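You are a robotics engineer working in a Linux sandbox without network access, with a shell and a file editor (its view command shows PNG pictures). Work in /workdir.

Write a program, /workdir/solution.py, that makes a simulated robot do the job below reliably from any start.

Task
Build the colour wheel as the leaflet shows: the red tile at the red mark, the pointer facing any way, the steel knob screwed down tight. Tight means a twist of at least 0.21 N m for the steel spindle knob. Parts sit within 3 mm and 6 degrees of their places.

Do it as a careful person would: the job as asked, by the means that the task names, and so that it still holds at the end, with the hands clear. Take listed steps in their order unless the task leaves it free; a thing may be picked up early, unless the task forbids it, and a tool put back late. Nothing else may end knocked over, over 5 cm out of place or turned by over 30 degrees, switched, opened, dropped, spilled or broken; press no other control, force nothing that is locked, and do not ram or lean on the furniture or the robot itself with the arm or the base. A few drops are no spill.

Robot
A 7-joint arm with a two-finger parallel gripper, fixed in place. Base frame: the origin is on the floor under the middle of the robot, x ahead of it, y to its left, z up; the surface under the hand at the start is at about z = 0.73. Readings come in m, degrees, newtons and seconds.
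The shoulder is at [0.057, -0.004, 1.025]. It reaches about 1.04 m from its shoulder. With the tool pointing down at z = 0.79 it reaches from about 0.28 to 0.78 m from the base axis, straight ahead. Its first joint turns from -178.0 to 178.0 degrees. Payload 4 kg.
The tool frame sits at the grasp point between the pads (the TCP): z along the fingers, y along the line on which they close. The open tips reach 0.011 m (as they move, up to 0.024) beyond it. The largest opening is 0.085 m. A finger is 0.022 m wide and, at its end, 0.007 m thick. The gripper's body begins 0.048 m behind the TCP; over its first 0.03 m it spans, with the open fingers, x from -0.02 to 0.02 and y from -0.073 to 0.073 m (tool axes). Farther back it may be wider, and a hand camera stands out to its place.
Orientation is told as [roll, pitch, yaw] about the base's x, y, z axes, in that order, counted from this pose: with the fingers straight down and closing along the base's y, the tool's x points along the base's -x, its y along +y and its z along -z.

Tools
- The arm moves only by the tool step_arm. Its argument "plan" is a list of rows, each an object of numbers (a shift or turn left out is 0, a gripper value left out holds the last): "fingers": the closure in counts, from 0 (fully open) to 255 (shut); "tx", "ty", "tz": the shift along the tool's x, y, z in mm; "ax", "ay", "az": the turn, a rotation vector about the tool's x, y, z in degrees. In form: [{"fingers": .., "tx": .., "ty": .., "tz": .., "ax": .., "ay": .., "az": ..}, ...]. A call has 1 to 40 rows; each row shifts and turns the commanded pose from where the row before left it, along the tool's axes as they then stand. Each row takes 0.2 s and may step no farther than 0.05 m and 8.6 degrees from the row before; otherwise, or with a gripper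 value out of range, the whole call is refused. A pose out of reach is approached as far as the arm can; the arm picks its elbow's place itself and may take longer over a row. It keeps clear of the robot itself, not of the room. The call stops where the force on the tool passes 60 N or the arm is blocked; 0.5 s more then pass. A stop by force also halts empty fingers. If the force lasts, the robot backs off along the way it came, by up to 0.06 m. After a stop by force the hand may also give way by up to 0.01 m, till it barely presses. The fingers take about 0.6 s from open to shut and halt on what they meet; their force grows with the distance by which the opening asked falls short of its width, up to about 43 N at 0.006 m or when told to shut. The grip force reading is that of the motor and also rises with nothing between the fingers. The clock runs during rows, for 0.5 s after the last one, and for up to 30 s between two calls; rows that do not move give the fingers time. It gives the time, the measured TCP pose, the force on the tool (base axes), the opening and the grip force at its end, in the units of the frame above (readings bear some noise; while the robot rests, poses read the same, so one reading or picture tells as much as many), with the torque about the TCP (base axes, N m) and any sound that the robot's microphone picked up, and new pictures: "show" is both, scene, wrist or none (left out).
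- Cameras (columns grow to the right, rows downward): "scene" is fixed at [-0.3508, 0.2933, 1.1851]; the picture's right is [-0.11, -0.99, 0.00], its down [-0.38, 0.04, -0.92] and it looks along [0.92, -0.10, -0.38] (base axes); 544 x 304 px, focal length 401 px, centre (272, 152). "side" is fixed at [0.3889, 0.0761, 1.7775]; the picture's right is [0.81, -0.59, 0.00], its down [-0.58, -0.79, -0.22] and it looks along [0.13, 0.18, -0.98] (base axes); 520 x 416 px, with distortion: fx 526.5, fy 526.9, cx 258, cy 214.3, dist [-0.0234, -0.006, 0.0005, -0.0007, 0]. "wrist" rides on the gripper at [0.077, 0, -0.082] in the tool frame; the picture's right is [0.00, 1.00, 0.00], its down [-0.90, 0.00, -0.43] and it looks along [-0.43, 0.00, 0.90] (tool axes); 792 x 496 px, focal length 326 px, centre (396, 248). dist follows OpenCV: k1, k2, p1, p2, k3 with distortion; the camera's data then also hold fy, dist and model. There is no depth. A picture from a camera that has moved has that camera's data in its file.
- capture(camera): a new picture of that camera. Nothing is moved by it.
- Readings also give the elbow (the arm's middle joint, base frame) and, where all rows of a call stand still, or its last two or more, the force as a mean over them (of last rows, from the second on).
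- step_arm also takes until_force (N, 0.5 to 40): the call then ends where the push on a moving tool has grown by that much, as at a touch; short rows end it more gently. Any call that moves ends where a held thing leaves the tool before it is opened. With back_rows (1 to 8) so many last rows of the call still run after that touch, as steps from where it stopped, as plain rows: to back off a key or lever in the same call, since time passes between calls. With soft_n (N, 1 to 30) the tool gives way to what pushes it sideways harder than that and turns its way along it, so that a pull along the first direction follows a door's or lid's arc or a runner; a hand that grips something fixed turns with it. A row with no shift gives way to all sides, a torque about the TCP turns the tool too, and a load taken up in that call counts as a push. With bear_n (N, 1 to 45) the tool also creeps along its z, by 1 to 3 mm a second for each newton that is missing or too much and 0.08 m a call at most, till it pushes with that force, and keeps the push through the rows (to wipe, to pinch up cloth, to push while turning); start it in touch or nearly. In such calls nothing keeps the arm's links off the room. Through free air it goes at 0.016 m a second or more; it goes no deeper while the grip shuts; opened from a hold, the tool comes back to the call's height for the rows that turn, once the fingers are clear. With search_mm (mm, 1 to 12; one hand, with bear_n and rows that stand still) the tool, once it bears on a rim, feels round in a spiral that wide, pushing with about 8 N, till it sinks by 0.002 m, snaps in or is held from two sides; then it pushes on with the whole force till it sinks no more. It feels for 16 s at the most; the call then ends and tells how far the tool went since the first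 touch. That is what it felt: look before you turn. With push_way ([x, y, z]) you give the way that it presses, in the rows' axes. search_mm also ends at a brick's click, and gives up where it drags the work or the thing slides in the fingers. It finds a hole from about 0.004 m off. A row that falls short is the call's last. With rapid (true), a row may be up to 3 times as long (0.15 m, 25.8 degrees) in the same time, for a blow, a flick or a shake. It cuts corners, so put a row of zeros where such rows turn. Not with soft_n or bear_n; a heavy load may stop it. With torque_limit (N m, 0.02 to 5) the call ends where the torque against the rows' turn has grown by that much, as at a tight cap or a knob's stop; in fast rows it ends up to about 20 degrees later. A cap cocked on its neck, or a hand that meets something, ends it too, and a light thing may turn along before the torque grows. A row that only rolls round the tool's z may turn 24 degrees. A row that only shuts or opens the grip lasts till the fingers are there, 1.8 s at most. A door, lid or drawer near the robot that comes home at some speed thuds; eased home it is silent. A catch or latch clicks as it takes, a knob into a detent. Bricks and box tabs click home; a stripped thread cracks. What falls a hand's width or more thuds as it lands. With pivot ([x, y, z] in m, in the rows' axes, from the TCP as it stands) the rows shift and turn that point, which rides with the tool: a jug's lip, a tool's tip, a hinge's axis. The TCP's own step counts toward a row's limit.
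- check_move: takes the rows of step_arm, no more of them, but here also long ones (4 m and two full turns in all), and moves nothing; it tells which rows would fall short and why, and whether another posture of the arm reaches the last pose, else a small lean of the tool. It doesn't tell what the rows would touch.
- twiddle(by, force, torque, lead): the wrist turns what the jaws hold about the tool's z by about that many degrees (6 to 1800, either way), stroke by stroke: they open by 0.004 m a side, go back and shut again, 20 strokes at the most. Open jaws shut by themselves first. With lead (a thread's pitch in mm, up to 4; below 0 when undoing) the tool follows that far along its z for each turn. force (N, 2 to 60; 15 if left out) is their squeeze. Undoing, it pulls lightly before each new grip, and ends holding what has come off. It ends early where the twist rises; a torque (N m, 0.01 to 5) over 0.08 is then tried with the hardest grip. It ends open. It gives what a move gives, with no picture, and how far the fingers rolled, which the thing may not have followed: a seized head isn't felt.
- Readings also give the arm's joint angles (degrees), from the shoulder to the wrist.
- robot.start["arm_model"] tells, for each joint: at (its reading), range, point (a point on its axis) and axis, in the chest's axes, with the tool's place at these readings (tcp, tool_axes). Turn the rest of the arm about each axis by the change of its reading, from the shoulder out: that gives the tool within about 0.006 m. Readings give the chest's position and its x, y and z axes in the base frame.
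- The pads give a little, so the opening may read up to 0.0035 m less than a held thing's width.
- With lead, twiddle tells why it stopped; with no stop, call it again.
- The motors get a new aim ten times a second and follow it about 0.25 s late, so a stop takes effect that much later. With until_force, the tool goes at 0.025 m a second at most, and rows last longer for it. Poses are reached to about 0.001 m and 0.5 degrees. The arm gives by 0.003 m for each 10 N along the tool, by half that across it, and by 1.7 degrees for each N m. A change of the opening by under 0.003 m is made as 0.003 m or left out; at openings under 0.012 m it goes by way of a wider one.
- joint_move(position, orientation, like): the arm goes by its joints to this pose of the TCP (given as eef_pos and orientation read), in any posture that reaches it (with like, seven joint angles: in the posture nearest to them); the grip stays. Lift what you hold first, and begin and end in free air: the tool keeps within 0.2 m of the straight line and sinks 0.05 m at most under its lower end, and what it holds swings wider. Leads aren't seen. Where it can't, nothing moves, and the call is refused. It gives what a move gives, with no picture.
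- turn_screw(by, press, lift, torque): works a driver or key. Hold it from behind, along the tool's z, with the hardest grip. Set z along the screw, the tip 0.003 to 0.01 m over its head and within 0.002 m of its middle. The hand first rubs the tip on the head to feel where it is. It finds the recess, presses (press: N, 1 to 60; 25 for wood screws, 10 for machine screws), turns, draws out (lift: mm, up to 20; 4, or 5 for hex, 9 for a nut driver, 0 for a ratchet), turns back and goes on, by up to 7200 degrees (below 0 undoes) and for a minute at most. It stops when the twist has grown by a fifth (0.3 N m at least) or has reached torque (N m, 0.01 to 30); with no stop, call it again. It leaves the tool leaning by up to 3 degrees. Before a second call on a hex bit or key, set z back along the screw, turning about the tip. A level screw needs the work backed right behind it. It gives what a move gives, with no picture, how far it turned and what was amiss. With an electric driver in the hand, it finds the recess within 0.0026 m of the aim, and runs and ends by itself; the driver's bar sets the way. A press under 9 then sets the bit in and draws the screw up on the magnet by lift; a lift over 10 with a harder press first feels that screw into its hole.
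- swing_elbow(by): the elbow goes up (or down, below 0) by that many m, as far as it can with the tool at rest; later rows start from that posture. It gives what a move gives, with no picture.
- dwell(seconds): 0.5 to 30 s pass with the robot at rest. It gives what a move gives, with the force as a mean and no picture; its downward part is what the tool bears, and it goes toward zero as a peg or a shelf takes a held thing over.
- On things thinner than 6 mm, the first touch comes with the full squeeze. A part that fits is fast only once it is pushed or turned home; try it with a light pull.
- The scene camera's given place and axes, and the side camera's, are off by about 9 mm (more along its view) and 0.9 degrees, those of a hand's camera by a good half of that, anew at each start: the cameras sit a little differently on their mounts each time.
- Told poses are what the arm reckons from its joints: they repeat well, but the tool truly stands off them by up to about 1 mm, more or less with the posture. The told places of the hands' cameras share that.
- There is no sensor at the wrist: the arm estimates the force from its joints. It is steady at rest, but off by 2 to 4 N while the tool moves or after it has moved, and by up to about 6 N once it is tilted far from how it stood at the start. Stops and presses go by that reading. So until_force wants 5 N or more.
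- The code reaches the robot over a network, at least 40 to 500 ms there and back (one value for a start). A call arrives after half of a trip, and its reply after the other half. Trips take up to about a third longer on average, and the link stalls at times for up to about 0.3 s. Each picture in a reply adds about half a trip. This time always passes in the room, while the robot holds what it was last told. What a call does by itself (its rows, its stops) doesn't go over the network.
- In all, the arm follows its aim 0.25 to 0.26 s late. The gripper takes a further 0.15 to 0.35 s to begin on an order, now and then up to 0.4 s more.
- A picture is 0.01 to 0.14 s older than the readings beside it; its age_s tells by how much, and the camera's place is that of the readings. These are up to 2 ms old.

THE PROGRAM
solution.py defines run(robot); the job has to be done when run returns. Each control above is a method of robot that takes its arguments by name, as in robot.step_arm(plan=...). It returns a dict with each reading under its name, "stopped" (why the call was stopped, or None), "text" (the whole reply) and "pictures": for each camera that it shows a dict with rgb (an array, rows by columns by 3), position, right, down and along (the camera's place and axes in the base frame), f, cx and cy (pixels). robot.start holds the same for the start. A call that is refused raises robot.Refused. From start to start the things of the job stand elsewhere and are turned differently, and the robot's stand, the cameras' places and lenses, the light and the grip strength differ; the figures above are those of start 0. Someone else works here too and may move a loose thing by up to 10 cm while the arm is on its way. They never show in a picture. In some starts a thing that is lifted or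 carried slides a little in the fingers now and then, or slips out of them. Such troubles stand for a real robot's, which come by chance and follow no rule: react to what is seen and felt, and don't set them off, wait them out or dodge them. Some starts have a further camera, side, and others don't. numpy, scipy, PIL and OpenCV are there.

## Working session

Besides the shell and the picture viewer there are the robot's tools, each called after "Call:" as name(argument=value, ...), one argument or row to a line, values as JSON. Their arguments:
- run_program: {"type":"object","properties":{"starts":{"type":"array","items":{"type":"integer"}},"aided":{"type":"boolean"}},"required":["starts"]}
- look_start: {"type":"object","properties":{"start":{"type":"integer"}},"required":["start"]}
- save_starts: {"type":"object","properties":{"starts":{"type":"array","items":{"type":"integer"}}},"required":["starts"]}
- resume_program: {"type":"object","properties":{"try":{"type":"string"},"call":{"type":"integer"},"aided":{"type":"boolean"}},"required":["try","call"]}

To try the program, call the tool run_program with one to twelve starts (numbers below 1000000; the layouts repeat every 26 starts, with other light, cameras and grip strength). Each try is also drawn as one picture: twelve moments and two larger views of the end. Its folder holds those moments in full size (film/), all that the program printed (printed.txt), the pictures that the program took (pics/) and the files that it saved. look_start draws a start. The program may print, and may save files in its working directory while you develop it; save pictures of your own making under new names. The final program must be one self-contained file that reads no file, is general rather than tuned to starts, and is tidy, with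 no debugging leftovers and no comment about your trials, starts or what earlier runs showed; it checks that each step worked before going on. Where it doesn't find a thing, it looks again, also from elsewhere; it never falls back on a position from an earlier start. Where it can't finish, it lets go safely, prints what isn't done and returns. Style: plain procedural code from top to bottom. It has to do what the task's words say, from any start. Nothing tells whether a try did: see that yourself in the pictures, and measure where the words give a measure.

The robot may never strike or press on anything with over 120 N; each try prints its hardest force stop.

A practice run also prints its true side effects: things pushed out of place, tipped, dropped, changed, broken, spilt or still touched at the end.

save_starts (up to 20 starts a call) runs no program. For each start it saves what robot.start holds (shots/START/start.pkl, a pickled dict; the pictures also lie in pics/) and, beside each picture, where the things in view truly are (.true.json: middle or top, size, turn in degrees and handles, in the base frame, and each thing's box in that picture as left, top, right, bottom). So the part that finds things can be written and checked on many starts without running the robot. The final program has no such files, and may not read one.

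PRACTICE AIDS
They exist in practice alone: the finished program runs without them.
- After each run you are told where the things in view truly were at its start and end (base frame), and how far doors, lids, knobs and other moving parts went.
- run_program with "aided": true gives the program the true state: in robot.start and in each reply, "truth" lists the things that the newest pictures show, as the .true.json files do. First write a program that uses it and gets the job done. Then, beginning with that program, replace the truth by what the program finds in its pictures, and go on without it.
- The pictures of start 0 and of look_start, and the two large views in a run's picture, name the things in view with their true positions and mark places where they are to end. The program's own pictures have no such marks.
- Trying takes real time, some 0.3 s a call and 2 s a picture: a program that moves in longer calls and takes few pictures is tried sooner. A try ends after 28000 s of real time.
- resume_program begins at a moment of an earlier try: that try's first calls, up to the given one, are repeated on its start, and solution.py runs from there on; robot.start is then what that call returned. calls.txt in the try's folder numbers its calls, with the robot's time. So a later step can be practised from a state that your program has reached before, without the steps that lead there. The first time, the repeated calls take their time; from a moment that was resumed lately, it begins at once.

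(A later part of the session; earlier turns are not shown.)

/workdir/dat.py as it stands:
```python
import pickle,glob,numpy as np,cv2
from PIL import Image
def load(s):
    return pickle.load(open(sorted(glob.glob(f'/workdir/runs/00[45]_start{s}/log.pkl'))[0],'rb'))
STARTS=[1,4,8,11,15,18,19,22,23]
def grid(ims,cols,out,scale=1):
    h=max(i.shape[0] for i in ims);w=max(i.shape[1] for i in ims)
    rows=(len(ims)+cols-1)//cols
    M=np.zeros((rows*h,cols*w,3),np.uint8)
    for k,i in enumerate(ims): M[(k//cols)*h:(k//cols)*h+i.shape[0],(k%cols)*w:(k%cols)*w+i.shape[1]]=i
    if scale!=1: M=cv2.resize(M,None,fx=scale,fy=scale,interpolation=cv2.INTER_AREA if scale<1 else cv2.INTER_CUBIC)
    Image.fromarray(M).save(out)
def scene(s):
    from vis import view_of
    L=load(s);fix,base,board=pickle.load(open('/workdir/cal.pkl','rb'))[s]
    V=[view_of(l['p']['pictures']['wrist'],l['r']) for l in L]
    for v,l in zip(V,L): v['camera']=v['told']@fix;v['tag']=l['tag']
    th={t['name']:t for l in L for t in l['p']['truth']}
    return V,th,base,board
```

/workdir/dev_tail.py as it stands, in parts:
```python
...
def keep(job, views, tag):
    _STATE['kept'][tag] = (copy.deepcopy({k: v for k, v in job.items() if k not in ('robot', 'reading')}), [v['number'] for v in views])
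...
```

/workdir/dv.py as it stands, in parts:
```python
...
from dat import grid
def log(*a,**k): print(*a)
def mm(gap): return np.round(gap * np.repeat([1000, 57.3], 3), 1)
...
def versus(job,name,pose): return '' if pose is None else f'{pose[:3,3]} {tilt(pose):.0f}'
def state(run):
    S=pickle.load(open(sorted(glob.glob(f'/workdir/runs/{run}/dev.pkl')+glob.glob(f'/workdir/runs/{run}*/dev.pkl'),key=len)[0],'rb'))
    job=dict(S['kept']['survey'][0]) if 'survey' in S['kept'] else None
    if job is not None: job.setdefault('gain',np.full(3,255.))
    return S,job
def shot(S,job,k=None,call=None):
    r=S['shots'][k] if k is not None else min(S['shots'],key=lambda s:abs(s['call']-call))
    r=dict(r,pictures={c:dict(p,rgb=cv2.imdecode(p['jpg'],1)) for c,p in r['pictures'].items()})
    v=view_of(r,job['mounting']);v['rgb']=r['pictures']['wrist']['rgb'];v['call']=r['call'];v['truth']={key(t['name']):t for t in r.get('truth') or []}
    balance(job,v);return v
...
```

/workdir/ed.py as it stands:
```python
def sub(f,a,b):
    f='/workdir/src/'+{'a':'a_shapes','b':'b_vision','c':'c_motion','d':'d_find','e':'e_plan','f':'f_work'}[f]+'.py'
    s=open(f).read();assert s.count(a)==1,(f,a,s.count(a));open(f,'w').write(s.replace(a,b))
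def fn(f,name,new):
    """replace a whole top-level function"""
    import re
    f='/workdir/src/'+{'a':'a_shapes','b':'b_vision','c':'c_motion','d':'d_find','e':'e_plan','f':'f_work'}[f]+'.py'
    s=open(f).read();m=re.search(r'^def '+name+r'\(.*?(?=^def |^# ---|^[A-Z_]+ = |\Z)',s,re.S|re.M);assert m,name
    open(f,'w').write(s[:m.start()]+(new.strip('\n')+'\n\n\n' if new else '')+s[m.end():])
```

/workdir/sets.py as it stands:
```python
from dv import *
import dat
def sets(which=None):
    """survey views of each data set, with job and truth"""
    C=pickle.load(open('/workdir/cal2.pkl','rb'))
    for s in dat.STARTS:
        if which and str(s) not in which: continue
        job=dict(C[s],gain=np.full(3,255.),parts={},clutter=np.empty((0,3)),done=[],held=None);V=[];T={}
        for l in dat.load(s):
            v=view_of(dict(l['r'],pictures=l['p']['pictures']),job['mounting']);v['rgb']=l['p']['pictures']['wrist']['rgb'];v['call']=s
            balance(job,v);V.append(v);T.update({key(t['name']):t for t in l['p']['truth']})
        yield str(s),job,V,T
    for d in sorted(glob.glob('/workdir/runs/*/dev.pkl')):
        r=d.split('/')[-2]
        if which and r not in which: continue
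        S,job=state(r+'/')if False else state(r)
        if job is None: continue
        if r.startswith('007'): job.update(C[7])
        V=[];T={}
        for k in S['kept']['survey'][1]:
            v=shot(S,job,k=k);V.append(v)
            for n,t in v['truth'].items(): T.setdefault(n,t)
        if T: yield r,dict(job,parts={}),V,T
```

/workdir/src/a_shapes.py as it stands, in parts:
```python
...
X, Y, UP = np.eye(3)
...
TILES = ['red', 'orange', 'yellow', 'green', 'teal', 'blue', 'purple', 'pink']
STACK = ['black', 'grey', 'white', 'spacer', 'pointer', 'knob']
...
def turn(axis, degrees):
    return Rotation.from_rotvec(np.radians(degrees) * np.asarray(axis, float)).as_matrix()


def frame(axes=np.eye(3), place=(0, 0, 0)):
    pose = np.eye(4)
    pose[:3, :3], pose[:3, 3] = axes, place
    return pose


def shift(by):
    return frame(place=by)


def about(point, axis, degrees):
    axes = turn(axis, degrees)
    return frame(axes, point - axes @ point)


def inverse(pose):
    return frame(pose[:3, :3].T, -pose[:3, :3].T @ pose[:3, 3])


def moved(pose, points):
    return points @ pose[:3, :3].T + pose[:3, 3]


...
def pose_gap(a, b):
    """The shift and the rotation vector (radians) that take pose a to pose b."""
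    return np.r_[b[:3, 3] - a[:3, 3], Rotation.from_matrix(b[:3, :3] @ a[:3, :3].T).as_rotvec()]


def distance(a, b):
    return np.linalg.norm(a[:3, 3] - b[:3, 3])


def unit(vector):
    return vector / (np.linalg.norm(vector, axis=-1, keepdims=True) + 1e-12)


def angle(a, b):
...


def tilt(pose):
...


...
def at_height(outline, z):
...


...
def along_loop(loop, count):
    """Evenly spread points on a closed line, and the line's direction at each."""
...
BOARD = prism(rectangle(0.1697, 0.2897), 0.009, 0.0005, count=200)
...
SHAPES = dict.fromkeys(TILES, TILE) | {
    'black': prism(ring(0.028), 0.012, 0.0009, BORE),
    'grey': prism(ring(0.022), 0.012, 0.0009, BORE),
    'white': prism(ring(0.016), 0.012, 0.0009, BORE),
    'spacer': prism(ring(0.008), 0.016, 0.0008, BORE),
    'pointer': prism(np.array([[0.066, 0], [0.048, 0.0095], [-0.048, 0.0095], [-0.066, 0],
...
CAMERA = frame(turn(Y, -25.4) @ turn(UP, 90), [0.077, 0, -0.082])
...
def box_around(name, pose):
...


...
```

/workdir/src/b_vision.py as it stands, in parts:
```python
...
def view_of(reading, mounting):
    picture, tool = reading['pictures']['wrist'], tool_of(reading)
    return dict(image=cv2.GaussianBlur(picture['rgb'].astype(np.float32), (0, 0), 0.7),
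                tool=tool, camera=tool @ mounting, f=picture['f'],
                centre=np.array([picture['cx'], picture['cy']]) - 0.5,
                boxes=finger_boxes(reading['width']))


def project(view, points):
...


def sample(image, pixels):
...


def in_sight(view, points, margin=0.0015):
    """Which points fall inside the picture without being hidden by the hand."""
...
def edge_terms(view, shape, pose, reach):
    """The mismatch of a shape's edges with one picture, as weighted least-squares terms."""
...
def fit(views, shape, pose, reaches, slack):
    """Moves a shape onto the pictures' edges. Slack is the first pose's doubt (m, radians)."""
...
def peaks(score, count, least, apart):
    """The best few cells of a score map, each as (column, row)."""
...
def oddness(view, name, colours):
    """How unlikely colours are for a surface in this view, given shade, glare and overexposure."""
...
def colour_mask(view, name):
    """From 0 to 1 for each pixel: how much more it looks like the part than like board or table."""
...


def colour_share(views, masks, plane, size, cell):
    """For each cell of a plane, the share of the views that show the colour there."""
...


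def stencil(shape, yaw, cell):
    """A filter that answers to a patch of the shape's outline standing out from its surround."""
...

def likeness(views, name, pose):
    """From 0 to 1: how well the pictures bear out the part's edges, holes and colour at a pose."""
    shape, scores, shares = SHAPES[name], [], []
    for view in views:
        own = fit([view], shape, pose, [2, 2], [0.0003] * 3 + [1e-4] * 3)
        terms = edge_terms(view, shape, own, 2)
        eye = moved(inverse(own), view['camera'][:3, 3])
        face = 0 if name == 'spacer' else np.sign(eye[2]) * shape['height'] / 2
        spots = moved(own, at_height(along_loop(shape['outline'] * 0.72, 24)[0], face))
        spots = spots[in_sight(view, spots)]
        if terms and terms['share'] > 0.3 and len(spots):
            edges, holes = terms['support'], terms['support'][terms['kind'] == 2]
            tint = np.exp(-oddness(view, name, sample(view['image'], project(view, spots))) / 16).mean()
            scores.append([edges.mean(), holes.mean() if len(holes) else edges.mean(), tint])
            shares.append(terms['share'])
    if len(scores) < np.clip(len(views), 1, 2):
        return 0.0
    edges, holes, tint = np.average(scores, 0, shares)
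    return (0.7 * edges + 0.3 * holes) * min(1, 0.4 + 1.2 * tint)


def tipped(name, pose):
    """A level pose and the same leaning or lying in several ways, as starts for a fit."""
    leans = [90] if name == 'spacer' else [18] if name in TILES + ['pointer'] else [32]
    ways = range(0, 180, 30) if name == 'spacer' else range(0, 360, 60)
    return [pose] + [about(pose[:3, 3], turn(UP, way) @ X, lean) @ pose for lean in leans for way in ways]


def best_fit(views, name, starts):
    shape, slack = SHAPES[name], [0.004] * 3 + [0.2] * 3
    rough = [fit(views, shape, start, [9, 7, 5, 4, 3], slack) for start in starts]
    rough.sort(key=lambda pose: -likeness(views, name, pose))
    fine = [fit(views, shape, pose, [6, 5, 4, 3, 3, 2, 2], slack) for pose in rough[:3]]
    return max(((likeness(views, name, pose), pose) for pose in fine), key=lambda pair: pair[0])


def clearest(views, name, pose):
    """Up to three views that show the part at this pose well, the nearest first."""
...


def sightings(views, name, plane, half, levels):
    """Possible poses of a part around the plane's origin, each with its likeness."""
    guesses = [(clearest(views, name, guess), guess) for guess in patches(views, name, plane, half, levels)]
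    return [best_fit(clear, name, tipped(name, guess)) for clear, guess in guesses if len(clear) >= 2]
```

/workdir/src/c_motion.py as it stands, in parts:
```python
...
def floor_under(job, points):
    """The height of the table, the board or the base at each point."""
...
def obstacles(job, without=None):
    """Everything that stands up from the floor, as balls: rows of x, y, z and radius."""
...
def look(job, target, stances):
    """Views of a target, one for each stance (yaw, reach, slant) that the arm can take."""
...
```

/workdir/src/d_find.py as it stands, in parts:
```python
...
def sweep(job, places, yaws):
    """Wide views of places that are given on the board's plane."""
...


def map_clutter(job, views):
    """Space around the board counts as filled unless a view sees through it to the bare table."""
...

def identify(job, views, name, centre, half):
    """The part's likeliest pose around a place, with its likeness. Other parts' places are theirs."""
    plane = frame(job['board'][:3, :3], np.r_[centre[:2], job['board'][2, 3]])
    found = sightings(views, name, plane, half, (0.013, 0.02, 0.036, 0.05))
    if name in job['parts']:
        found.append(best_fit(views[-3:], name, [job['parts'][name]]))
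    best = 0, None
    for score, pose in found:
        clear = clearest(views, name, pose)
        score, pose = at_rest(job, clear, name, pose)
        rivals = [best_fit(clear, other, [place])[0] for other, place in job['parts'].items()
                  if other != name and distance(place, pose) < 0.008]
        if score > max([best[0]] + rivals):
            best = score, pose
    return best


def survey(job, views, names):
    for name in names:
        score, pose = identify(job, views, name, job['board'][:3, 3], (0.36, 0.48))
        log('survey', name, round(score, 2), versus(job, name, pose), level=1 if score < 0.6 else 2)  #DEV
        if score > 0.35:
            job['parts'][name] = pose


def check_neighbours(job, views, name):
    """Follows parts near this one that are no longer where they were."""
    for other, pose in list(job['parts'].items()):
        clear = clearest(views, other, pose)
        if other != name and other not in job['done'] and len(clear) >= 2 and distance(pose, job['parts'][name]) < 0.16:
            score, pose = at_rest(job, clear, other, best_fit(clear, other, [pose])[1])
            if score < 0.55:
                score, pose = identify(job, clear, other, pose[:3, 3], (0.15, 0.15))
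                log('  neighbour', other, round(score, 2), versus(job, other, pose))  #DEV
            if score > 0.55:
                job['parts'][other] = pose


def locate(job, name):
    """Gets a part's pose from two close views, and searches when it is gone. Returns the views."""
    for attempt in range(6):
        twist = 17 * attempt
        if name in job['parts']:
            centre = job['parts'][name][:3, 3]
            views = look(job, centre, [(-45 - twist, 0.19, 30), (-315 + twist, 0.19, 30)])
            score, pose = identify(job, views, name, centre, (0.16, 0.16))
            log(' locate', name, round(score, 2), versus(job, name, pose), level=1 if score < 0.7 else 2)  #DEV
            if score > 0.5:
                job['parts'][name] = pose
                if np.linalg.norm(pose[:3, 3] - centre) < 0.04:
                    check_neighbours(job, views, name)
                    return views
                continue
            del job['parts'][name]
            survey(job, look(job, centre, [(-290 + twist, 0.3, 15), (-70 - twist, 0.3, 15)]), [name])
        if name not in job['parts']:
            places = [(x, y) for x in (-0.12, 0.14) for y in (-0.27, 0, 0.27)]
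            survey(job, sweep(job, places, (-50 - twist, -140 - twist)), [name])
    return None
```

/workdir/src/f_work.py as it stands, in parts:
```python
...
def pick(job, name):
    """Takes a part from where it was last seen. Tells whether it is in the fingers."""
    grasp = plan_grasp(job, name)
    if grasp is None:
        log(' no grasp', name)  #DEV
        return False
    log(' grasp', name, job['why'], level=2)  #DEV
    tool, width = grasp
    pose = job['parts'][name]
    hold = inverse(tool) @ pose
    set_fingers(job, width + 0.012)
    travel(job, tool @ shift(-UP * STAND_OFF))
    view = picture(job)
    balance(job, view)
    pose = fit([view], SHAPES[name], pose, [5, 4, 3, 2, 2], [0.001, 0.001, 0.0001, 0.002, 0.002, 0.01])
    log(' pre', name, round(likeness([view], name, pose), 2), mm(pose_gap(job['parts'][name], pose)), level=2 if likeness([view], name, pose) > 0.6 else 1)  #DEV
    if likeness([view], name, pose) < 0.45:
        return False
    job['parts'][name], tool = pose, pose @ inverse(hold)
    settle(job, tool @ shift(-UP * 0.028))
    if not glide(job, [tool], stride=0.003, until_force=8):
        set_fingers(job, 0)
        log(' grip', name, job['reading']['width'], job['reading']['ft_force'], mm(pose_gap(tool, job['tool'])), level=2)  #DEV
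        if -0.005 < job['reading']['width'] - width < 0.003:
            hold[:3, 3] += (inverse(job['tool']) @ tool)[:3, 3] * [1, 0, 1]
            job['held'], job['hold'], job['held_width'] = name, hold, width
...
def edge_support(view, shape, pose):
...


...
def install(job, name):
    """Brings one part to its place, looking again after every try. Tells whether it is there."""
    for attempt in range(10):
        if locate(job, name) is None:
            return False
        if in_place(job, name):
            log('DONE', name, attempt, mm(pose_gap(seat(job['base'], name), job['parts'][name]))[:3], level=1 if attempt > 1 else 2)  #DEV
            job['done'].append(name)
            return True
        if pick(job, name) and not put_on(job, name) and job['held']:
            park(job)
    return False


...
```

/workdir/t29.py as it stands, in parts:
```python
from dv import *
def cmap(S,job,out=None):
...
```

```bash
cd /workdir; python - <<'E'
from ed import *
fn('b','patches','''
def patches(job, views, name, centre, half):
    """Level poses around a place at which the views agree on the part's colour and outline."""
    shape, cell = SHAPES[name], 0.002
    plane = frame(job['board'][:3, :3], np.r_[centre[:2], job['board'][2, 3]])
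    size = (int(2 * half[0] / cell), int(2 * half[1] / cell))
    yaws = range(0, 360, 15) if name in TILES else range(0, 180, 10) if name == 'pointer' else [0]
    face = 0 if name == 'spacer' else shape['height'] / 2
    best, source = np.full(size[::-1], -1, np.float32), np.zeros((size[1], size[0], 2))
    masks = [np.dstack([colour_mask(view, name) * view['free'], view['free']]) for view in views]
    for level in np.array([-0.003, 0.0045, 0.02, 0.036]) + shape['height'] / 2:
        share = colour_share(views, masks, plane @ shift(UP * (level + face)), size, cell)
        for yaw in yaws:
            match = cv2.filter2D(share, -1, stencil(shape, yaw, cell), borderType=cv2.BORDER_CONSTANT)
            source[match > best] = level, yaw
            best = np.maximum(best, match)
    spots = (np.indices(size[::-1])[::-1].transpose(1, 2, 0) - np.array(size) / 2) * cell
    outside = abs(spots + (inverse(job['board']) @ plane)[:2, 3]) - BOARD['outline'].max(0)
    best *= np.clip(1.2 - outside.max(2) / 0.15, 0.4, 1)
    return [plane @ frame(turn(UP, source[row, column, 1]), np.r_[spots[row, column], source[row, column, 0]])
            for column, row in peaks(best, 6, 0.07, 10)]
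''')
fn('b','likeness','''
def likeness(views, name, pose):
    """From 0 to 1: how well the pictures bear out the part's edges, holes and plain colour at a pose."""
    shape, scores, shares = SHAPES[name], [], []
    kin = [name] + [other for other in TILES if other != name and name in TILES]
    for view in views:
        own = fit([view], shape, pose, [2, 2], [0.0003] * 3 + [1e-4] * 3)
        terms = edge_terms(view, shape, own, 2)
        eye = moved(inverse(own), view['camera'][:3, 3])
        face = 0 if name == 'spacer' else np.sign(eye[2]) * shape['height'] / 2
        spots = moved(own, at_height(along_loop(shape['outline'] * 0.72, 24)[0], face))
        spots = spots[in_sight(view, spots)]
        if terms and terms['share'] > 0.3 and len(spots):
            edges, holes = terms['support'], terms['support'][terms['kind'] == 2]
            colours = sample(view['image'], project(view, spots))[:, 0]
            usual = np.median(colours, 0)
            mottle = 0 if name == 'spacer' else np.median(np.linalg.norm(colours - usual, axis=1))
            odd = [min(30, oddness(view, other, usual)) for other in kin]
            scores.append([edges.mean(), holes.mean() if len(holes) else edges.mean(), mottle] + odd)
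            shares.append(terms['share'])
    if len(scores) < np.clip(len(views), 1, 2):
        return 0.0
    edges, holes, mottle, *odd = np.average(scores, 0, shares)
    doubt = max(0, odd[0] - 6) / 40 + (odd[0] - min(odd)) / 6 + max(0, mottle - 10) / 40
    return (0.7 * edges + 0.3 * holes) * np.exp(-doubt)
''')
fn('b','tipped','''
def tipped(job, name, pose):
    """Starts for a fit: a level pose, and the same leaning, lying or hanging over the board's edge."""
    shape, middle = SHAPES[name], pose[:3, 3]
    leans = [90] if name == 'spacer' else [18] if name in TILES + ['pointer'] else [32]
    ways = range(0, 180, 30) if name == 'spacer' else range(0, 360, 60)
    starts = [pose] + [about(middle, turn(UP, way) @ X, lean) @ pose for lean in leans for way in ways]
    for out in np.array([X, -X, Y, -Y]) @ job['board'][:3, :3].T:
        beyond = middle @ out - (moved(job['board'], BOARD['corners']) @ out).max()
        if -0.01 < beyond < shape['radius']:
            span = beyond + ((moved(pose, shape['corners']) - middle) @ out).max() - 0.003
            lean = np.degrees(np.arcsin(BOARD['height'] / max(span, 0.013)))
            start = about(middle, np.cross(UP, out), lean) @ pose
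            sunk = job['board'][2, 3] - BOARD['height'] / 2 - moved(start, shape['corners'])[:, 2].min()
            starts += [shift(UP * sunk + out * aside) @ start for aside in (-0.003, 0.003)]
    return starts
''')
fn('b','sightings','')
fn('d','at_rest','''
def propped(job, name, pose):
    """Whether the board's edge, the base or another part is near enough to hold a part up."""
    balls = obstacles(dict(job, clutter=np.empty((0, 3))), name)
    low, high = box_around(name, np.eye(4))[0]
    local = moved(inverse(pose), balls[:, :3])
    return (np.linalg.norm(local - local.clip(low, high), axis=1) - balls[:, 3]).min() < 0.003


def at_rest(job, views, name, pose):
    """A fitted pose with its likeness, set flat on the floor where the pictures allow that."""
    shape, score = SHAPES[name], likeness(views, name, pose)
    axis = pose[:3, 2] * np.sign(pose[2, 2] + 1e-9)
    flat = unit(axis * [1, 1, 0]) if tilt(pose) > 65 else UP
    options = [(score * (1 if propped(job, name, pose) else 0.7), 0, pose)]
    if angle(axis, flat) < 30:
        level = about(pose[:3, 3], unit(np.cross(axis, flat)), angle(axis, flat)) @ pose
        gap = moved(level, shape['corners'])[:, 2].min() - floor_under(job, level[None, :3, 3])[0]
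        bonus = 0.1 if angle(axis, flat) < 6 else 0.04
        if abs(gap) < 0.008:
            landed = fit(views, shape, shift(-UP * gap) @ level, [6, 4, 3, 2, 2], [0.004] * 2 + [1e-4] * 3 + [0.2])
            options.append((likeness(views, name, landed), bonus, landed))
        if gap > 0.002 and propped(job, name, level):
            raised = fit(views, shape, level, [6, 4, 3, 2, 2], [0.004] * 3 + [1e-4, 1e-4, 0.2])
            options.append((likeness(views, name, raised), bonus / 2, raised))
    score, _, pose = max(options, key=lambda option: option[0] + option[1])
    return score, pose


def sightings(job, views, name, centre, half):
    """Possible poses of a part around a place, as (likeness, name, pose). It stops at a sure one."""
    guesses = patches(job, views, name, centre, half)
    if name in job['parts']:
        guesses.insert(0, job['parts'][name])
    found = []
    for guess in guesses:
        clear = clearest(views, name, guess)
        if len(clear) >= 2:
            score, pose = at_rest(job, clear, name, best_fit(clear, name, tipped(job, name, guess)))
            found.append((score, name, pose))
            if score > 0.75:
                break
    return found
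''')
fn('b','best_fit','''
def best_fit(views, name, starts):
    shape, slack = SHAPES[name], [0.004] * 3 + [0.2] * 3
    rough = [fit(views, shape, start, [9, 7, 5, 4, 3], slack) for start in starts]
    rough.sort(key=lambda pose: -likeness(views, name, pose))
    fine = [fit(views, shape, pose, [6, 5, 4, 3, 3, 2, 2], slack) for pose in rough[:3]]
    return max(fine, key=lambda pose: likeness(views, name, pose))
''')
E
cat > t35.py <<'E'
from sets import *
for r,job,V,T in sets(sys.argv[1:]):
    t0=time.time();V=V[:14];job['parts']={}
    for n in TILES+STACK:
        if n not in T: continue
        C=[]
        for k,(s,_,p) in enumerate(sightings(job,V,n,job['board'][:3,3],(.36,.48))):
            err=np.linalg.norm(p[:3,3]-T[n]['centre']);on=[m for m in TILES+STACK if m in T and np.linalg.norm(p[:3,3]-T[m]['centre'])<.022]
            C.append(dict(k=k,s=s,err=err,on=on,tilt=tilt(p),at=moved(inverse(job['board']),p[:3,3])))
        good=[c for c in C if c['err']<.003];bad=[c for c in C if c['err']>=.003]
        g=max(good,key=lambda c:c['s']) if good else None;b=max(bad,key=lambda c:c['s']) if bad else None
        if g is None or g['s']<.55 or b and b['s']>g['s']-.15 or g['k']>1:
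            print(r,n,T[n]['tilt'],'good',g and (g['k'],round(g['s'],2)),'bad',b and (round(b['s'],2),b['on'],round(b['tilt']),b['at'].round(2)))
    print(r,'time',round(time.time()-t0))
E
(python t35.py 1 4 8 11 15 18 19 22 > o1.txt 2>&1 & python t35.py 23 007_start7 008_start0 008_start23 008_start4 008_start8 008_start9 > o2.txt 2>&1; wait); cat o1.txt o2.txt | sed 's/np.float64//g; s/np.float32//g; s/array//g'
```

```text
1 spacer 0 good (0, (0.52)) bad ((0.35), ['grey'], 83, ([-0.13, -0.28,  0.01]))
1 knob 0 good (0, (0.64)) bad ((0.54), ['white'], 17, ([-0.18,  0.15,  0.01]))
1 time 24
4 time 22
8 time 26
11 time 25
15 pointer 0 good None bad ((0.41), ['pointer'], 22, ([-0.13,  0.  ,  0.01]))
15 knob 0 good (0, (0.58)) bad ((0.52), ['white'], 23, ([-0.17,  0.04,  0.01]))
15 time 25
18 knob 0 good (0, (0.68)) bad ((0.61), ['white'], 26, ([-0.17,  0.13,  0.01]))
18 time 24
19 knob 0 good (0, (0.69)) bad ((0.6), ['white'], 19, ([-0.18,  0.24,  0.01]))
19 time 22
22 spacer 0 good None bad ((0.54), ['spacer'], 34, ([-0.16, -0.09,  0.01]))
22 knob 0 good (0, (0.61)) bad ((0.56), ['white'], 35, ([0.17, 0.22, 0.01]))
22 time 22
23 spacer 90 good (0, (0.67)) bad ((0.54), ['knob'], 40, ([-0.18, -0.15,  0.01]))
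23 knob 44 good (1, (0.63)) bad ((0.49), ['white'], 12, ([-0.08, -0.14,  0.01]))
23 time 28
007_start7 time 20
008_start0 time 23
008_start23 orange 0 good (1, (0.77)) bad ((0.65), ['yellow'], 0, ([-0.03,  0.15,  0.01]))
008_start23 spacer 90 good (0, (0.69)) bad ((0.54), ['knob'], 48, ([-0.17, -0.15,  0.01]))
008_start23 time 24
008_start4 time 24
008_start8 spacer 0 good None bad ((0.54), ['spacer'], 90, ([ 0.01, -0.2 ,  0.01]))
008_start8 pointer 0 good None bad ((0.31), ['pointer'], 17, ([-0.13,  0.01,  0.01]))
008_start8 knob 14 good (1, (0.66)) bad ((0.57), ['white'], 12, ([-0.07,  0.14,  0.01]))
008_start8 time 24
008_start9 knob 0 good (0, (0.66)) bad ((0.61), ['white'], 10, ([-0.15,  0.11,  0.01]))
008_start9 time 21
```

```bash
cd /workdir; python - <<'E'
from ed import *
sub('b',"np.array([-0.003, 0.0045, 0.02, 0.036])","np.array([-0.003, 0.0045, 0.0115, 0.02, 0.036])")
fn('d','identify','''
def identify(job, views, names, centre, half, least):
    """Notes the poses of the parts that are found around a place, and returns their names.

    Where two parts lay claim to one place, it goes to the one that fits it better.
    """
    found, taken = [each for name in names for each in sightings(job, views, name, centre, half)], []
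    for score, name, pose in sorted(found, key=lambda each: -each[0]):
        clear = clearest(views, name, pose)
        rivals = {other: place for other, place in job['parts'].items()
                  if other != name and distance(place, pose) < 0.008}
        if score > least and name not in taken and not any(
                other in taken + job['done'] or likeness(clear, other, best_fit(clear, other, [place])) > score
                for other, place in rivals.items()):
            log(' seen', name, round(score, 2), versus(job, name, pose), list(rivals), level=1 if score < 0.55 or rivals else 2)  #DEV
            job['parts'] = {other: place for other, place in job['parts'].items() if other not in rivals}
            job['parts'][name] = pose
            taken.append(name)
    if len(taken) < len(names): log(' unseen', [(n, round(max([s for s, m, _ in found if m == n], default=0), 2)) for n in names if n not in taken])  #DEV
    return taken
''')
fn('d','survey','''
def survey(job, views, names):
    identify(job, views, names, job['board'][:3, 3], (0.36, 0.48), 0.3)
''')
fn('d','check_neighbours','''
def check_neighbours(job, views, name):
    """Brings the poses of the parts near this one up to date."""
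    centre = job['parts'][name]
    for other, pose in list(job['parts'].items()):
        clear = clearest(views, other, pose)
        if other not in job['done'] + [name] and len(clear) >= 2 and distance(pose, centre) < 0.16:
            score, pose = at_rest(job, clear, other, best_fit(clear, other, [pose]))
            if score > 0.6:
                job['parts'][other] = pose
            else:
                identify(job, clear, [other], pose[:3, 3], (0.15, 0.15), 0.5)
''')
fn('d','locate','''
def locate(job, name):
    """Gets a part's pose from two close views, and searches when it is gone. Tells whether it has it."""
    for attempt in range(6):
        twist = 17 * attempt
        if name in job['parts']:
            centre = job['parts'][name][:3, 3]
            views = look(job, centre, [(-45 - twist, 0.19, 30), (-315 + twist, 0.19, 30)])
            if identify(job, views, [name], centre, (0.16, 0.16), 0.52 - 0.025 * attempt):
                if np.linalg.norm(job['parts'][name][:3, 3] - centre) < 0.04:
                    check_neighbours(job, views, name)
                    return True
                continue
            del job['parts'][name]
            survey(job, look(job, centre, [(-290 + twist, 0.3, 15), (-70 - twist, 0.3, 15)]), [name])
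        if name not in job['parts']:
            places = [(x, y) for x in (-0.12, 0.14) for y in (-0.27, 0, 0.27)]
            survey(job, sweep(job, places, (-50 - twist, -140 - twist)), [name])
    return False
''')
sub('f',"if locate(job, name) is None:","if not locate(job, name):")
sub('f','''    log(' pre', name, round(likeness([view], name, pose), 2), mm(pose_gap(job['parts'][name], pose)), level=2 if likeness([view], name, pose) > 0.6 else 1)  #DEV
    if likeness([view], name, pose) < 0.45:
''','''    log(' pre', name, round(edge_support(view, SHAPES[name], pose), 2), mm(pose_gap(job['parts'][name], pose)), level=2 if edge_support(view, SHAPES[name], pose) > 0.5 else 1)  #DEV
    if edge_support(view, SHAPES[name], pose) < 0.35:
''')
sub('f',"log(' no grasp', name)  #DEV","log(' no grasp', name); keep(job, [], 'nograsp')  #DEV")
E
cat > t36.py <<'E'
from dv import *
S,_=state('008_start19');job=dict(mounting=CAMERA)
ims=[cv2.imdecode(s['pictures']['wrist']['jpg'],1) for s in S['shots']]
for s in S['shots']: print(s['eef_pos'],s['orientation'],s['joint angles'])
import pickle
for k in (19,4,12):
    ims.append(cv2.resize(pickle.load(open(f'shots/{k}/start.pkl','rb'))['pictures']['scene']['rgb'],(792,442)))
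grid(ims,3,'v/a.png',.6)
E
python t36.py; grep -n -B3 -A3 'out of reach' runs/008_start8/dev.log | cut -c1-200;  grep -n 'spacer' runs/008_start0/dev.log | cut -c1-150 | head -20; sed -n '/\[21[0-9]\]/,/\[258\]/p' runs/008_start0/dev.log | grep -v travel | cut -c1-200
```

```text
[0.2317, 0.4701, 1.0251] [-0.2, 9.8, 9.7] [62.8, 31.7, -3.9, 68.2, -6.0, 85.9, 124.3]
[-0.0265, 0.4929, 1.0249] [-0.2, 10.0, 39.9] [95.0, 31.5, 0.3, 68.3, -8.2, 86.1, 126.2]
[0.4434, 0.3211, 1.0247] [0.1, 10.0, -19.7] [36.2, 31.3, 2.7, 68.7, -9.5, 86.0, 127.6]
87-2 [120]   travel level 1.03 joints [   3.   22.   33.   87.  -25.   72. -103.] want [ -20.   20.    0.   86.  -12.   68. -115.]
88-2 [121]  locate green 0.8 err [-0.8 -0.3 -0.4] tilt 0/0
89-2 [121]  grasp green cost 2.7+0.6 lean 18 w 44 hold [ 0.   0.  20.2]
90:1 [123]    text step_arm out of reach, approached as far as the arm can: row 30 (row 30: joint 6 at its end (1 is at the shoulder); short by 0.004 m and 4.0 degrees)
91-1 [123]   rebase None [ -4.2  -1.6 215.2  -1.3  -1.1  -3.6] [2.9, 0.2, 0.2]
92-2 [123]   travel level 1.025 joints [ -4.  56.   6.  23.  -6. 118.  -6.] want [-5. 63.  0. 48. -1. 87. -4.]
93-2 [124]  pre green 0.81 [ 0.3 -0.1 -0.   0.   0.   0. ]
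25:1 [31] survey spacer 0.48 err [314.3 348.3  24.7] tilt 90/90
360:1 [519]  locate spacer 0.53 err [239.5 405.7  26.3] tilt 74/90
363:1 [525]  locate spacer 0.55 err [240.6 401.9  27.5] tilt 61/90
364:1 [525]  no grasp spacer
367:1 [531]  locate spacer 0.6 err [333.1 365.7  -0.3] tilt 90/90
370:1 [537]  locate spacer 0.49 err [313.6 349.   28. ] tilt 86/90
373:1 [541] survey spacer 0.59 err [317.6 350.   26.7] tilt 71/90
376:1 [546]  locate spacer 0.56 err [316.1 348.   32. ] tilt 64/90
377:1 [546]  no grasp spacer
380:1 [552]  locate spacer 0.57 err [316.  347.2  33.4] tilt 59/90
381:1 [552]  no grasp spacer
384:1 [558]  locate spacer 0.56 err [316.  347.3  33.5] tilt 58/90
385:1 [558]  no grasp spacer
388:1 [564]  locate spacer 0.56 err [315.8 347.2  33.6] tilt 61/90
389:1 [564]  no grasp spacer
392:1 [570]  locate spacer 0.56 err [239.4 406.   26.1] tilt 72/90
395:1 [576]  locate spacer 0.57 err [239.3 402.1  27.6] tilt 83/90
396:1 [576]  no grasp spacer
399:1 [582]  locate spacer 0.57 err [318.1 349.1  28.2] tilt 90/90
402:1 [588]  locate spacer 0.53 err [235.2 437.6  -0.3] tilt 76/90
2 [212]  locate purple 0.82 err [-0.2 -0.8 -0.4] tilt 0/0
2 [212]  grasp purple cost 2.1+0.6 lean 18 w 44 hold [-0.  -0.  21.7]
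2 [215]  pre purple 0.81 [ 0.   0.  -0.  -0.  -0.  -0.1]
2 [216]   settle [-0.2  3.  -0.1 -0.1 -0.4  0.1]
2 [217]   settle [-0.7 -0.3  0.  -0.   0.1  0. ]
2 [220]  grip purple 0.044 [-0.4, -1.1, 2.7] [ 0.5  0.5  0.3 -0.   0.2  0. ]
1 [222]    text step_arm heard: thud | stopped in row 6: the held thing left the tool; the commanded pose is now the measured one
2 [229]  locate purple 0.82 err [ 0.6 -0.8 -0.3] tilt 0/0
2 [234]  locate purple 0.81 err [ 0.5 -1.3 -0.4] tilt 0/0
2 [234]  grasp purple cost 2.1+0.6 lean 18 w 44 hold [ 0.  -0.  21.7]
2 [237]  pre purple 0.8 [ 0.2  0.1 -0.   0.   0.  -0. ]
2 [238]   settle [ 0.4 -0.7 -0.2  0.1  0.3 -0.1]
2 [239]   settle [ 0.3  0.7  0.1  0.  -0.2 -0. ]
2 [242]  grip purple 0.044 [-0.7, -1.3, 0.7] [-0.3 -0.4 -0.1  0.  -0.1  0. ]
2 [245]  hold purple 0.81 [-0.3 -0.1 -0.   0.  -0.  -0. ] 0.85 [ 0.4 -0.1 -0.5  0.  -0.4 -0. ] true ([0.5, -0.7, -0.1], 1)
2 [245]  base purple [ 0.1 -0.1 -0. ] 0.47 drop 0
2 [246]   settle [-0.6 -1.1 -0.1 -0.2  0.1 -0.2]
2 [247]   settle [ 0.5 -0.3 -0.4  0.3  0.1  0.3]
2 [249]  enter purple False [-0.1  0.5  8.  -0.2  0.1 -0.2] [-0.9, -0.1, 0.7]
2 [250]  insert purple False [-0.4  0.5  0.4 -0.1  0.1 -0.1] [-1.3, -0.9, 2.2]
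2 [258]  locate purple 0.81 err [ 1.  -0.4 -0.7] tilt 0/0
```

View /workdir/v/a.png

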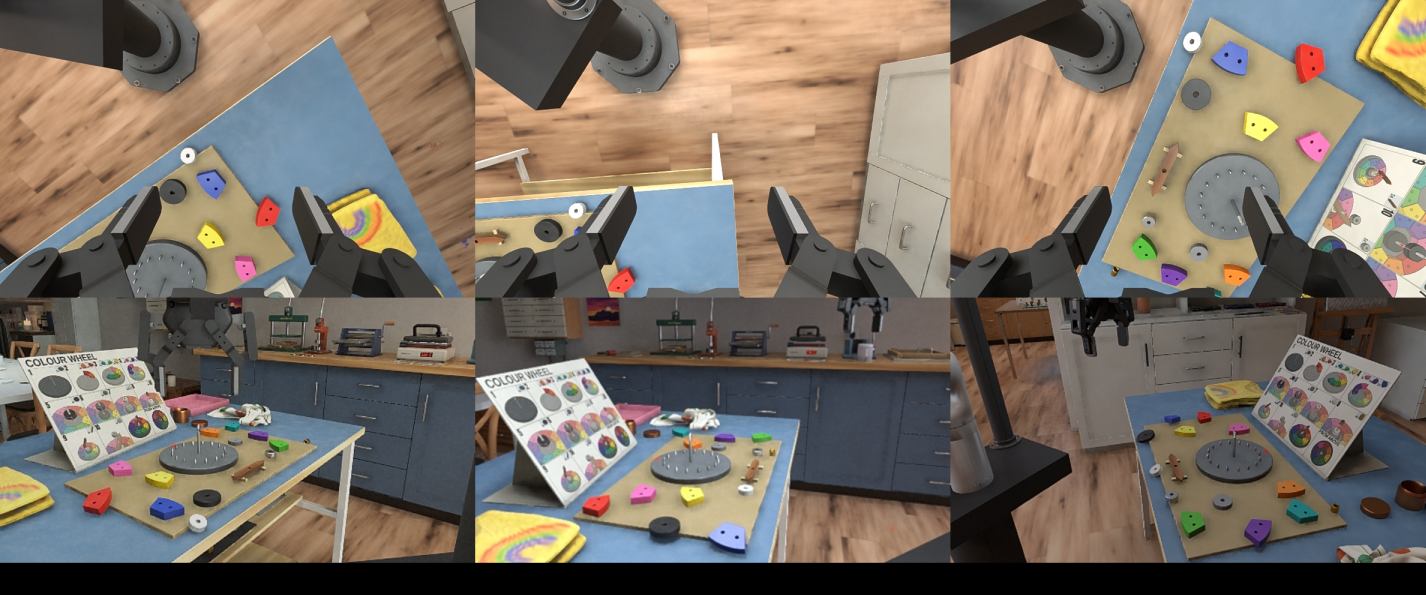

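```bash
cd /workdir; cat > t37.py <<'E'
import re,glob,numpy as np,sys
np.set_printoptions(precision=2,suppress=True)
R={}
for f in glob.glob(f'runs/{sys.argv[1]}*/dev.log'):
    k=0
    for l in open(f):
        m=re.search(r'(settle|enter \w+ False|insert \w+ False|grip \w+ \S+ \[.*?\]) \[(.*?)\]',l)
        if not m: k=0; continue
        t=m[1].split()[0];g=np.array(m[2].split(),float)
        if t=='settle': k+=1;t+=str(k)
        else: t+=f'_after{k}' if t!='insert' else '';k=0
        R.setdefault(t,[]).append(g)
for t,G in sorted(R.items()):
    G=np.array(G);print(t,len(G),'mean',G.mean(0),'sd',G.std(0),'lat',np.percentile(np.linalg.norm(G[:,:2],axis=1),[50,90,100]))
E
python t37.py 008; cat > t38.py <<'E'
from sets import *
from t29 import cmap
ims=[]
for r in sys.argv[1:]:
    S,job=state(r)
    V=[shot(S,job,k=k) for k in S['kept']['survey'][1]];job['parts']={};survey(job,V,TILES+STACK);map_clutter(job,V)
    ims.append(cmap(S,job)[1])
grid(ims,3,'v/a.png')
E
sed -i 's/^def log(\*a,\*\*k): print(\*a)/def log(*a,level=1):\n    if level<2: print(*a)/' dv.py; python t38.py 008_start8 008_start23 008_start4
```

```text
enter_after1 16 mean [ 0.07 -0.15 18.45  0.06 -0.01 -0.01] sd [ 0.33  0.36 17.04  0.21  0.18  0.21] lat [0.42 0.69 1.03]
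enter_after2 29 mean [ 0.03 -0.03 20.69 -0.01  0.03  0.03] sd [ 0.36  0.33 22.46  0.18  0.21  0.19] lat [0.36 0.86 0.92]
grip_after1 7 mean [-0.09 -0.19  0.36 -0.03 -0.07 -0.01] sd [0.45 0.41 0.96 0.15 0.17 0.14] lat [0.5  0.85 1.2 ]
grip_after2 39 mean [-0.07  0.03  0.03  0.01 -0.03 -0.02] sd [0.42 0.41 0.49 0.17 0.16 0.17] lat [0.5  0.87 1.2 ]
insert 43 mean [ 0.05 -0.16  1.4   0.02 -0.03  0.02] sd [0.28 0.39 3.38 0.18 0.2  0.18] lat [0.41 0.72 1.24]
settle1 91 mean [-0.18  0.24 -0.07  0.   -0.03 -0.02] sd [0.77 0.96 0.89 0.18 0.17 0.19] lat [0.76 1.94 3.42]
settle2 68 mean [-0.01  0.04  0.16  0.02  0.04  0.02] sd [0.41 0.43 0.43 0.15 0.15 0.19] lat [0.5  0.82 1.21]
 seen spacer 0.54 [0.682 0.143 0.747] 90 []
```

View /workdir/v/a.png

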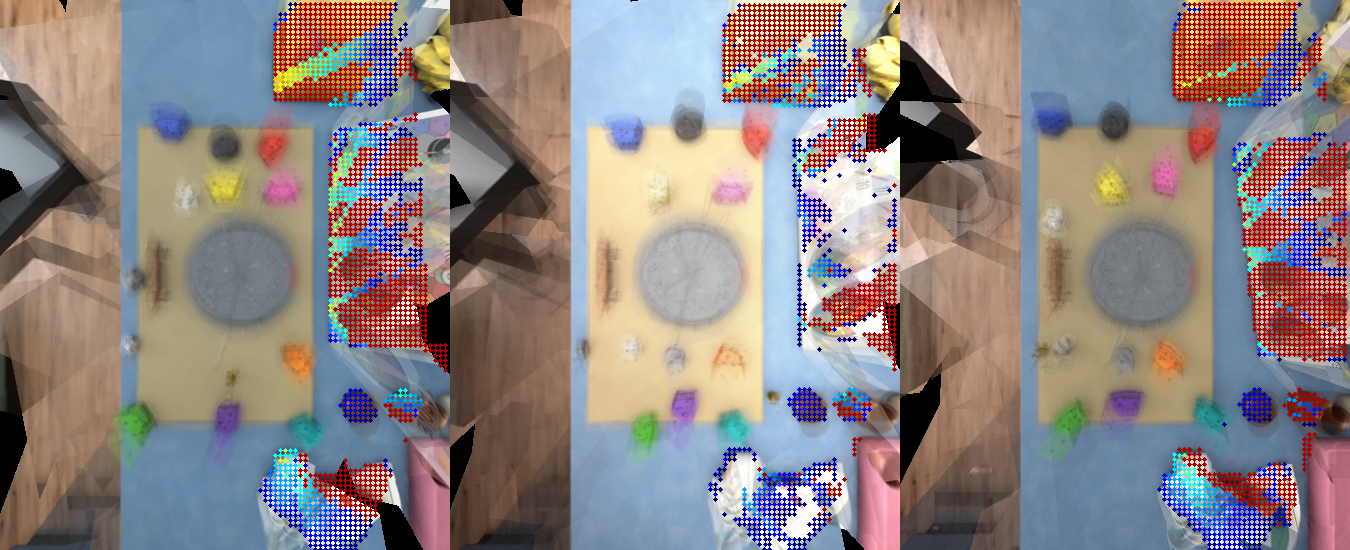

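```bash
cd /workdir; cat > solution.py <<'E'
import numpy as np
def run(robot):
    p=lambda t,r: print(t,r['t'],r['eef_pos'],r['orientation'],r['joint angles'],r['ft_force'])
    p('start',robot.start)
    p('dwell',robot.dwell(seconds=0.5));p('dwell',robot.dwell(seconds=1))
    for k in range(4): p('zero',robot.step_arm(plan=[{}]))
    p('zero5',robot.step_arm(plan=[{}]*5));p('dwell',robot.dwell(seconds=1))
    p('up',robot.step_arm(plan=[{'tz':-5}]));p('zero',robot.step_arm(plan=[{}]))
E
grep -n '\[32[0-3]\]' runs/008_start0/dev.log | cut -c1-200
```

```text
224:1 [322]   rebase None [-1.2  4.3  0.5  0.   0.2 -0.2] [-0.7, -0.4, -0.4]
225:2 [322]   travel level 0.847 joints [  11.   43.    6.   84.  -19.   47. -117.] want [   7.   43.    0.   84.  -14.   46. -121.]
226:1 [323]  locate grey 0.47 err [ 0.6 -0.2 -0.3] tilt 0/0
```

Call:
resume_program(
  try="008_start0",
  call=321,
)

```text
start 0: the program ran to its end; ended at 1015 s after 10 calls; force stops 0; side effects: none; picture: runs/010_start0/film.png
truly, at the start (base frame, m): red wheel tile middle [0.45, 0.549, 0.747], turned -149.0 degrees; orange wheel tile middle [0.718, 0.237, 0.747], turned -138.0 degrees; yellow wheel tile middle [0.349, 0.344, 0.747], turned -16.0 degrees; green wheel tile middle [0.657, 0.002, 0.747], turned 64.0 degrees; teal wheel tile middle [0.778, 0.177, 0.747], turned 42.0 degrees; blue wheel tile middle [0.223, 0.393, 0.744], turned -70.0 degrees; purple wheel tile middle [0.728, 0.067, 0.747], turned -83.0 degrees; pink wheel tile middle [0.491, 0.463, 0.747], turned -138.0 degrees; black tone disc middle [0.329, 0.445, 0.745], turned 133.0 degrees; grey tone disc middle [0.631, 0.129, 0.745], turned -44.0 degrees; white tone disc middle [0.354, 0.252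, 0.745], turned 134.0 degrees; brass spacer middle [0.505, 0.028, 0.738], turned -45.0 degrees; wooden pointer middle [0.44, 0.185, 0.75], turned -45.0 degrees; steel spindle knob middle [0.538, 0.081, 0.747], turned -48.0 degrees; colour wheel board middle [0.53, 0.276, 0.738], turned -45.0 degrees; colour wheel base middle [0.552, 0.297, 0.786], turned -45.0 degrees
truly, at the end (base frame, m): red wheel tile middle [0.6, 0.345, 0.763], turned -45.0 degrees; orange wheel tile middle [0.62, 0.297, 0.763], turned -90.0 degrees; yellow wheel tile middle [0.6, 0.249, 0.763], turned -136.0 degrees; green wheel tile middle [0.552, 0.229, 0.763], turned 180.0 degrees; teal wheel tile middle [0.503, 0.249, 0.763], turned 135.0 degrees; blue wheel tile middle [0.484, 0.297, 0.763], turned 91.0 degrees; purple wheel tile middle [0.503, 0.345, 0.763], turned 45.0 degrees; pink wheel tile middle [0.552, 0.365, 0.763], turned 0.0 degrees; black tone disc middle [0.552, 0.297, 0.761], turned 136.0 degrees; grey tone disc middle [0.631, 0.129, 0.745], turned -45.0 degrees; white tone disc middle [0.354, 0.252, 0.745], turned 134.0 degrees; brass spacer middle [0.505, 0.028, 0.738], turned -45.0 degrees; wooden pointer middle [0.44, 0.185, 0.75], turned -45.0 degrees; steel spindle knob middle [0.538, 0.081, 0.747], turned -48.0 degrees; colour wheel base middle [0.552, 0.297, 0.786], turned -45.0 degrees; colour wheel board middle [0.53, 0.276, 0.738], turned -45.0 degrees
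start 1004.8 [0.6304, 0.1309, 0.8467] [-2.1, -0.6, 174.0] [3.0, 49.0, -17.1, 71.2, 12.1, 61.5, -26.3] [-0.3, -0.2, -0.5]
dwell 1005.9 [0.63, 0.1314, 0.8469] [-2.1, -0.6, 174.0] [3.1, 48.9, -17.2, 71.2, 12.1, 61.5, -26.3] [0.1, -0.5, -0.3]
dwell 1007.4 [0.63, 0.1314, 0.8468] [-2.1, -0.6, 174.0] [3.1, 48.9, -17.2, 71.2, 12.1, 61.5, -26.3] [0.1, -0.4, -0.1]
zero 1008.2 [0.63, 0.1314, 0.8468] [-2.1, -0.6, 174.0] [3.1, 48.9, -17.2, 71.2, 12.1, 61.5, -26.3] [0.1, -0.4, -0.2]
zero 1009.0 [0.63, 0.1314, 0.8468] [-2.1, -0.6, 174.0] [3.1, 48.9, -17.2, 71.2, 12.1, 61.5, -26.3] [0.1, -0.4, -0.2]
zero 1009.8 [0.63, 0.1314, 0.8468] [-2.1, -0.6, 174.0] [3.1, 48.9, -17.2, 71.2, 12.1, 61.5, -26.3] [0.1, -0.5, -0.3]
zero 1010.6 [0.63, 0.1314, 0.8468] [-2.1, -0.6, 174.0] [3.1, 48.9, -17.2, 71.2, 12.1, 61.5, -26.3] [0.1, -0.4, -0.2]
zero5 1012.2 [0.63, 0.1314, 0.8468] [-2.1, -0.6, 174.0] [3.1, 48.9, -17.2, 71.2, 12.1, 61.5, -26.3] [0.0, -0.4, -0.1]
dwell 1013.8 [0.63, 0.1314, 0.8468] [-2.1, -0.6, 174.0] [3.1, 48.9, -17.2, 71.2, 12.1, 61.5, -26.3] [0.0, -0.4, -0.1]
up 1014.6 [0.6298, 0.1314, 0.8512] [-2.1, -0.6, 174.0] [3.1, 48.6, -17.2, 71.0, 12.0, 62.1, -26.3] [-0.4, -1.3, -1.5]
zero 1015.3 [0.63, 0.1313, 0.8514] [-2.1, -0.6, 174.0] [3.1, 48.6, -17.2, 70.9, 12.0, 62.1, -26.2] [-0.2, -1.2, -1.2]
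```

```bash
cd /workdir; grep -n '\[3\(3[6-9]\|4[0-3]\)\]' runs/008_start0/dev.log | cut -c1-200; sed -n 336,343p runs/008_start0/calls.txt; python - <<'E'
import pickle
S=pickle.load(open('/workdir/runs/008_start0/dev.pkl','rb'))
for s in S['shots']:
    if 330<s['call']<345: print(s['call'],s['eef_pos'],s['orientation'],s['joint angles'],s['pictures']['wrist']['age_s'] if 'age_s' in s['pictures']['wrist'] else '')
E
```

```text
236:2 [336]   travel level 0.81 joints [ -4.  51. -43.  83.  52.  59.  95.] want [ 18.  43.   0.  84.  14.  46. 121.]
237:1 [339]   rebase None [-0.3  3.7 -2.  -0.2  0.1  0.2] [-1.1, 0.7, -0.4]
238:1 [340]   rebase None [-0.7  4.9 -1.7  0.1  0.2  0.4] [-1.4, 0.4, -0.3]
239:2 [340]   travel level 0.847 joints [  13.   43.    9.   84.  -22.   48. -114.] want [   7.   43.    0.   84.  -14.   46. -120.]
240:1 [341]  locate grey 0.54 err [ 0.6 -0.1 -0.3] tilt 0/0
241:2 [341]  grasp grey cost 0.9+0.6 lean 0 w 44 hold [-0.   0.  20.2]
242:2 [343]   travel level 0.81 joints [ -5.  57. -38.  72.  36.  63.  62.] want [13. 50.  0. 73. -0. 56. 85.]
336 1061.6 s step_arm
337 1063.2 s step_arm
338 1064.0 s step_arm
339 1072.6 s step_arm
340 1079.0 s step_arm
341 1079.8 s step_arm
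342 1084.6 s step_arm
343 1092.5 s step_arm
332 [0.6305, 0.13, 0.8464] [0.0, -12.9, 75.1] [9.7, 44.6, 5.9, 79.6, -20.5, 53.1, -98.5] 0.076
335 [0.6311, 0.1314, 0.809] [-0.2, 0.0, -58.4] [-6.4, 57.8, -41.2, 71.8, 38.3, 64.2, 83.9] 0.081
338 [0.63, 0.1323, 0.8449] [-0.1, -13.0, -32.1] [-4.5, 50.7, -42.8, 82.6, 51.7, 59.4, 94.7] 0.095
341 [0.6298, 0.1322, 0.8449] [0.2, -13.0, 58.0] [12.8, 42.8, 9.0, 83.9, -22.4, 47.6, -114.3] 0.077
344 [0.6319, 0.1292, 0.8099] [0.0, -0.1, -82.4] [-5.4, 56.6, -38.1, 72.1, 35.4, 62.9, 61.7] 0.09
```

```bash
cd /workdir; cat > solution.py <<'E'
import numpy as np
def run(robot):
    out=[]
    def p(t,r):
        x=[l for l in r['text'].split('\n') if l.startswith(('heard','stopped'))]
        out.append(f"{t}:{r['orientation'][2]}/{r['wrist_torque'][2]}"+(str(x) if x else ''))
    p('start',robot.start)
    r=robot.step_arm(plan=[{'fingers':255},{},{}]);p(f"shut{r['width']}",r)
    for k in range(12): p('-',robot.step_arm(plan=[{'az':-1.5}]))
    for k in range(40):
        r=robot.step_arm(plan=[{'az':1.5 if k<24 else 5}]);p('+',r)
    print(' '.join(out))
E
```

```text
(no output)
```

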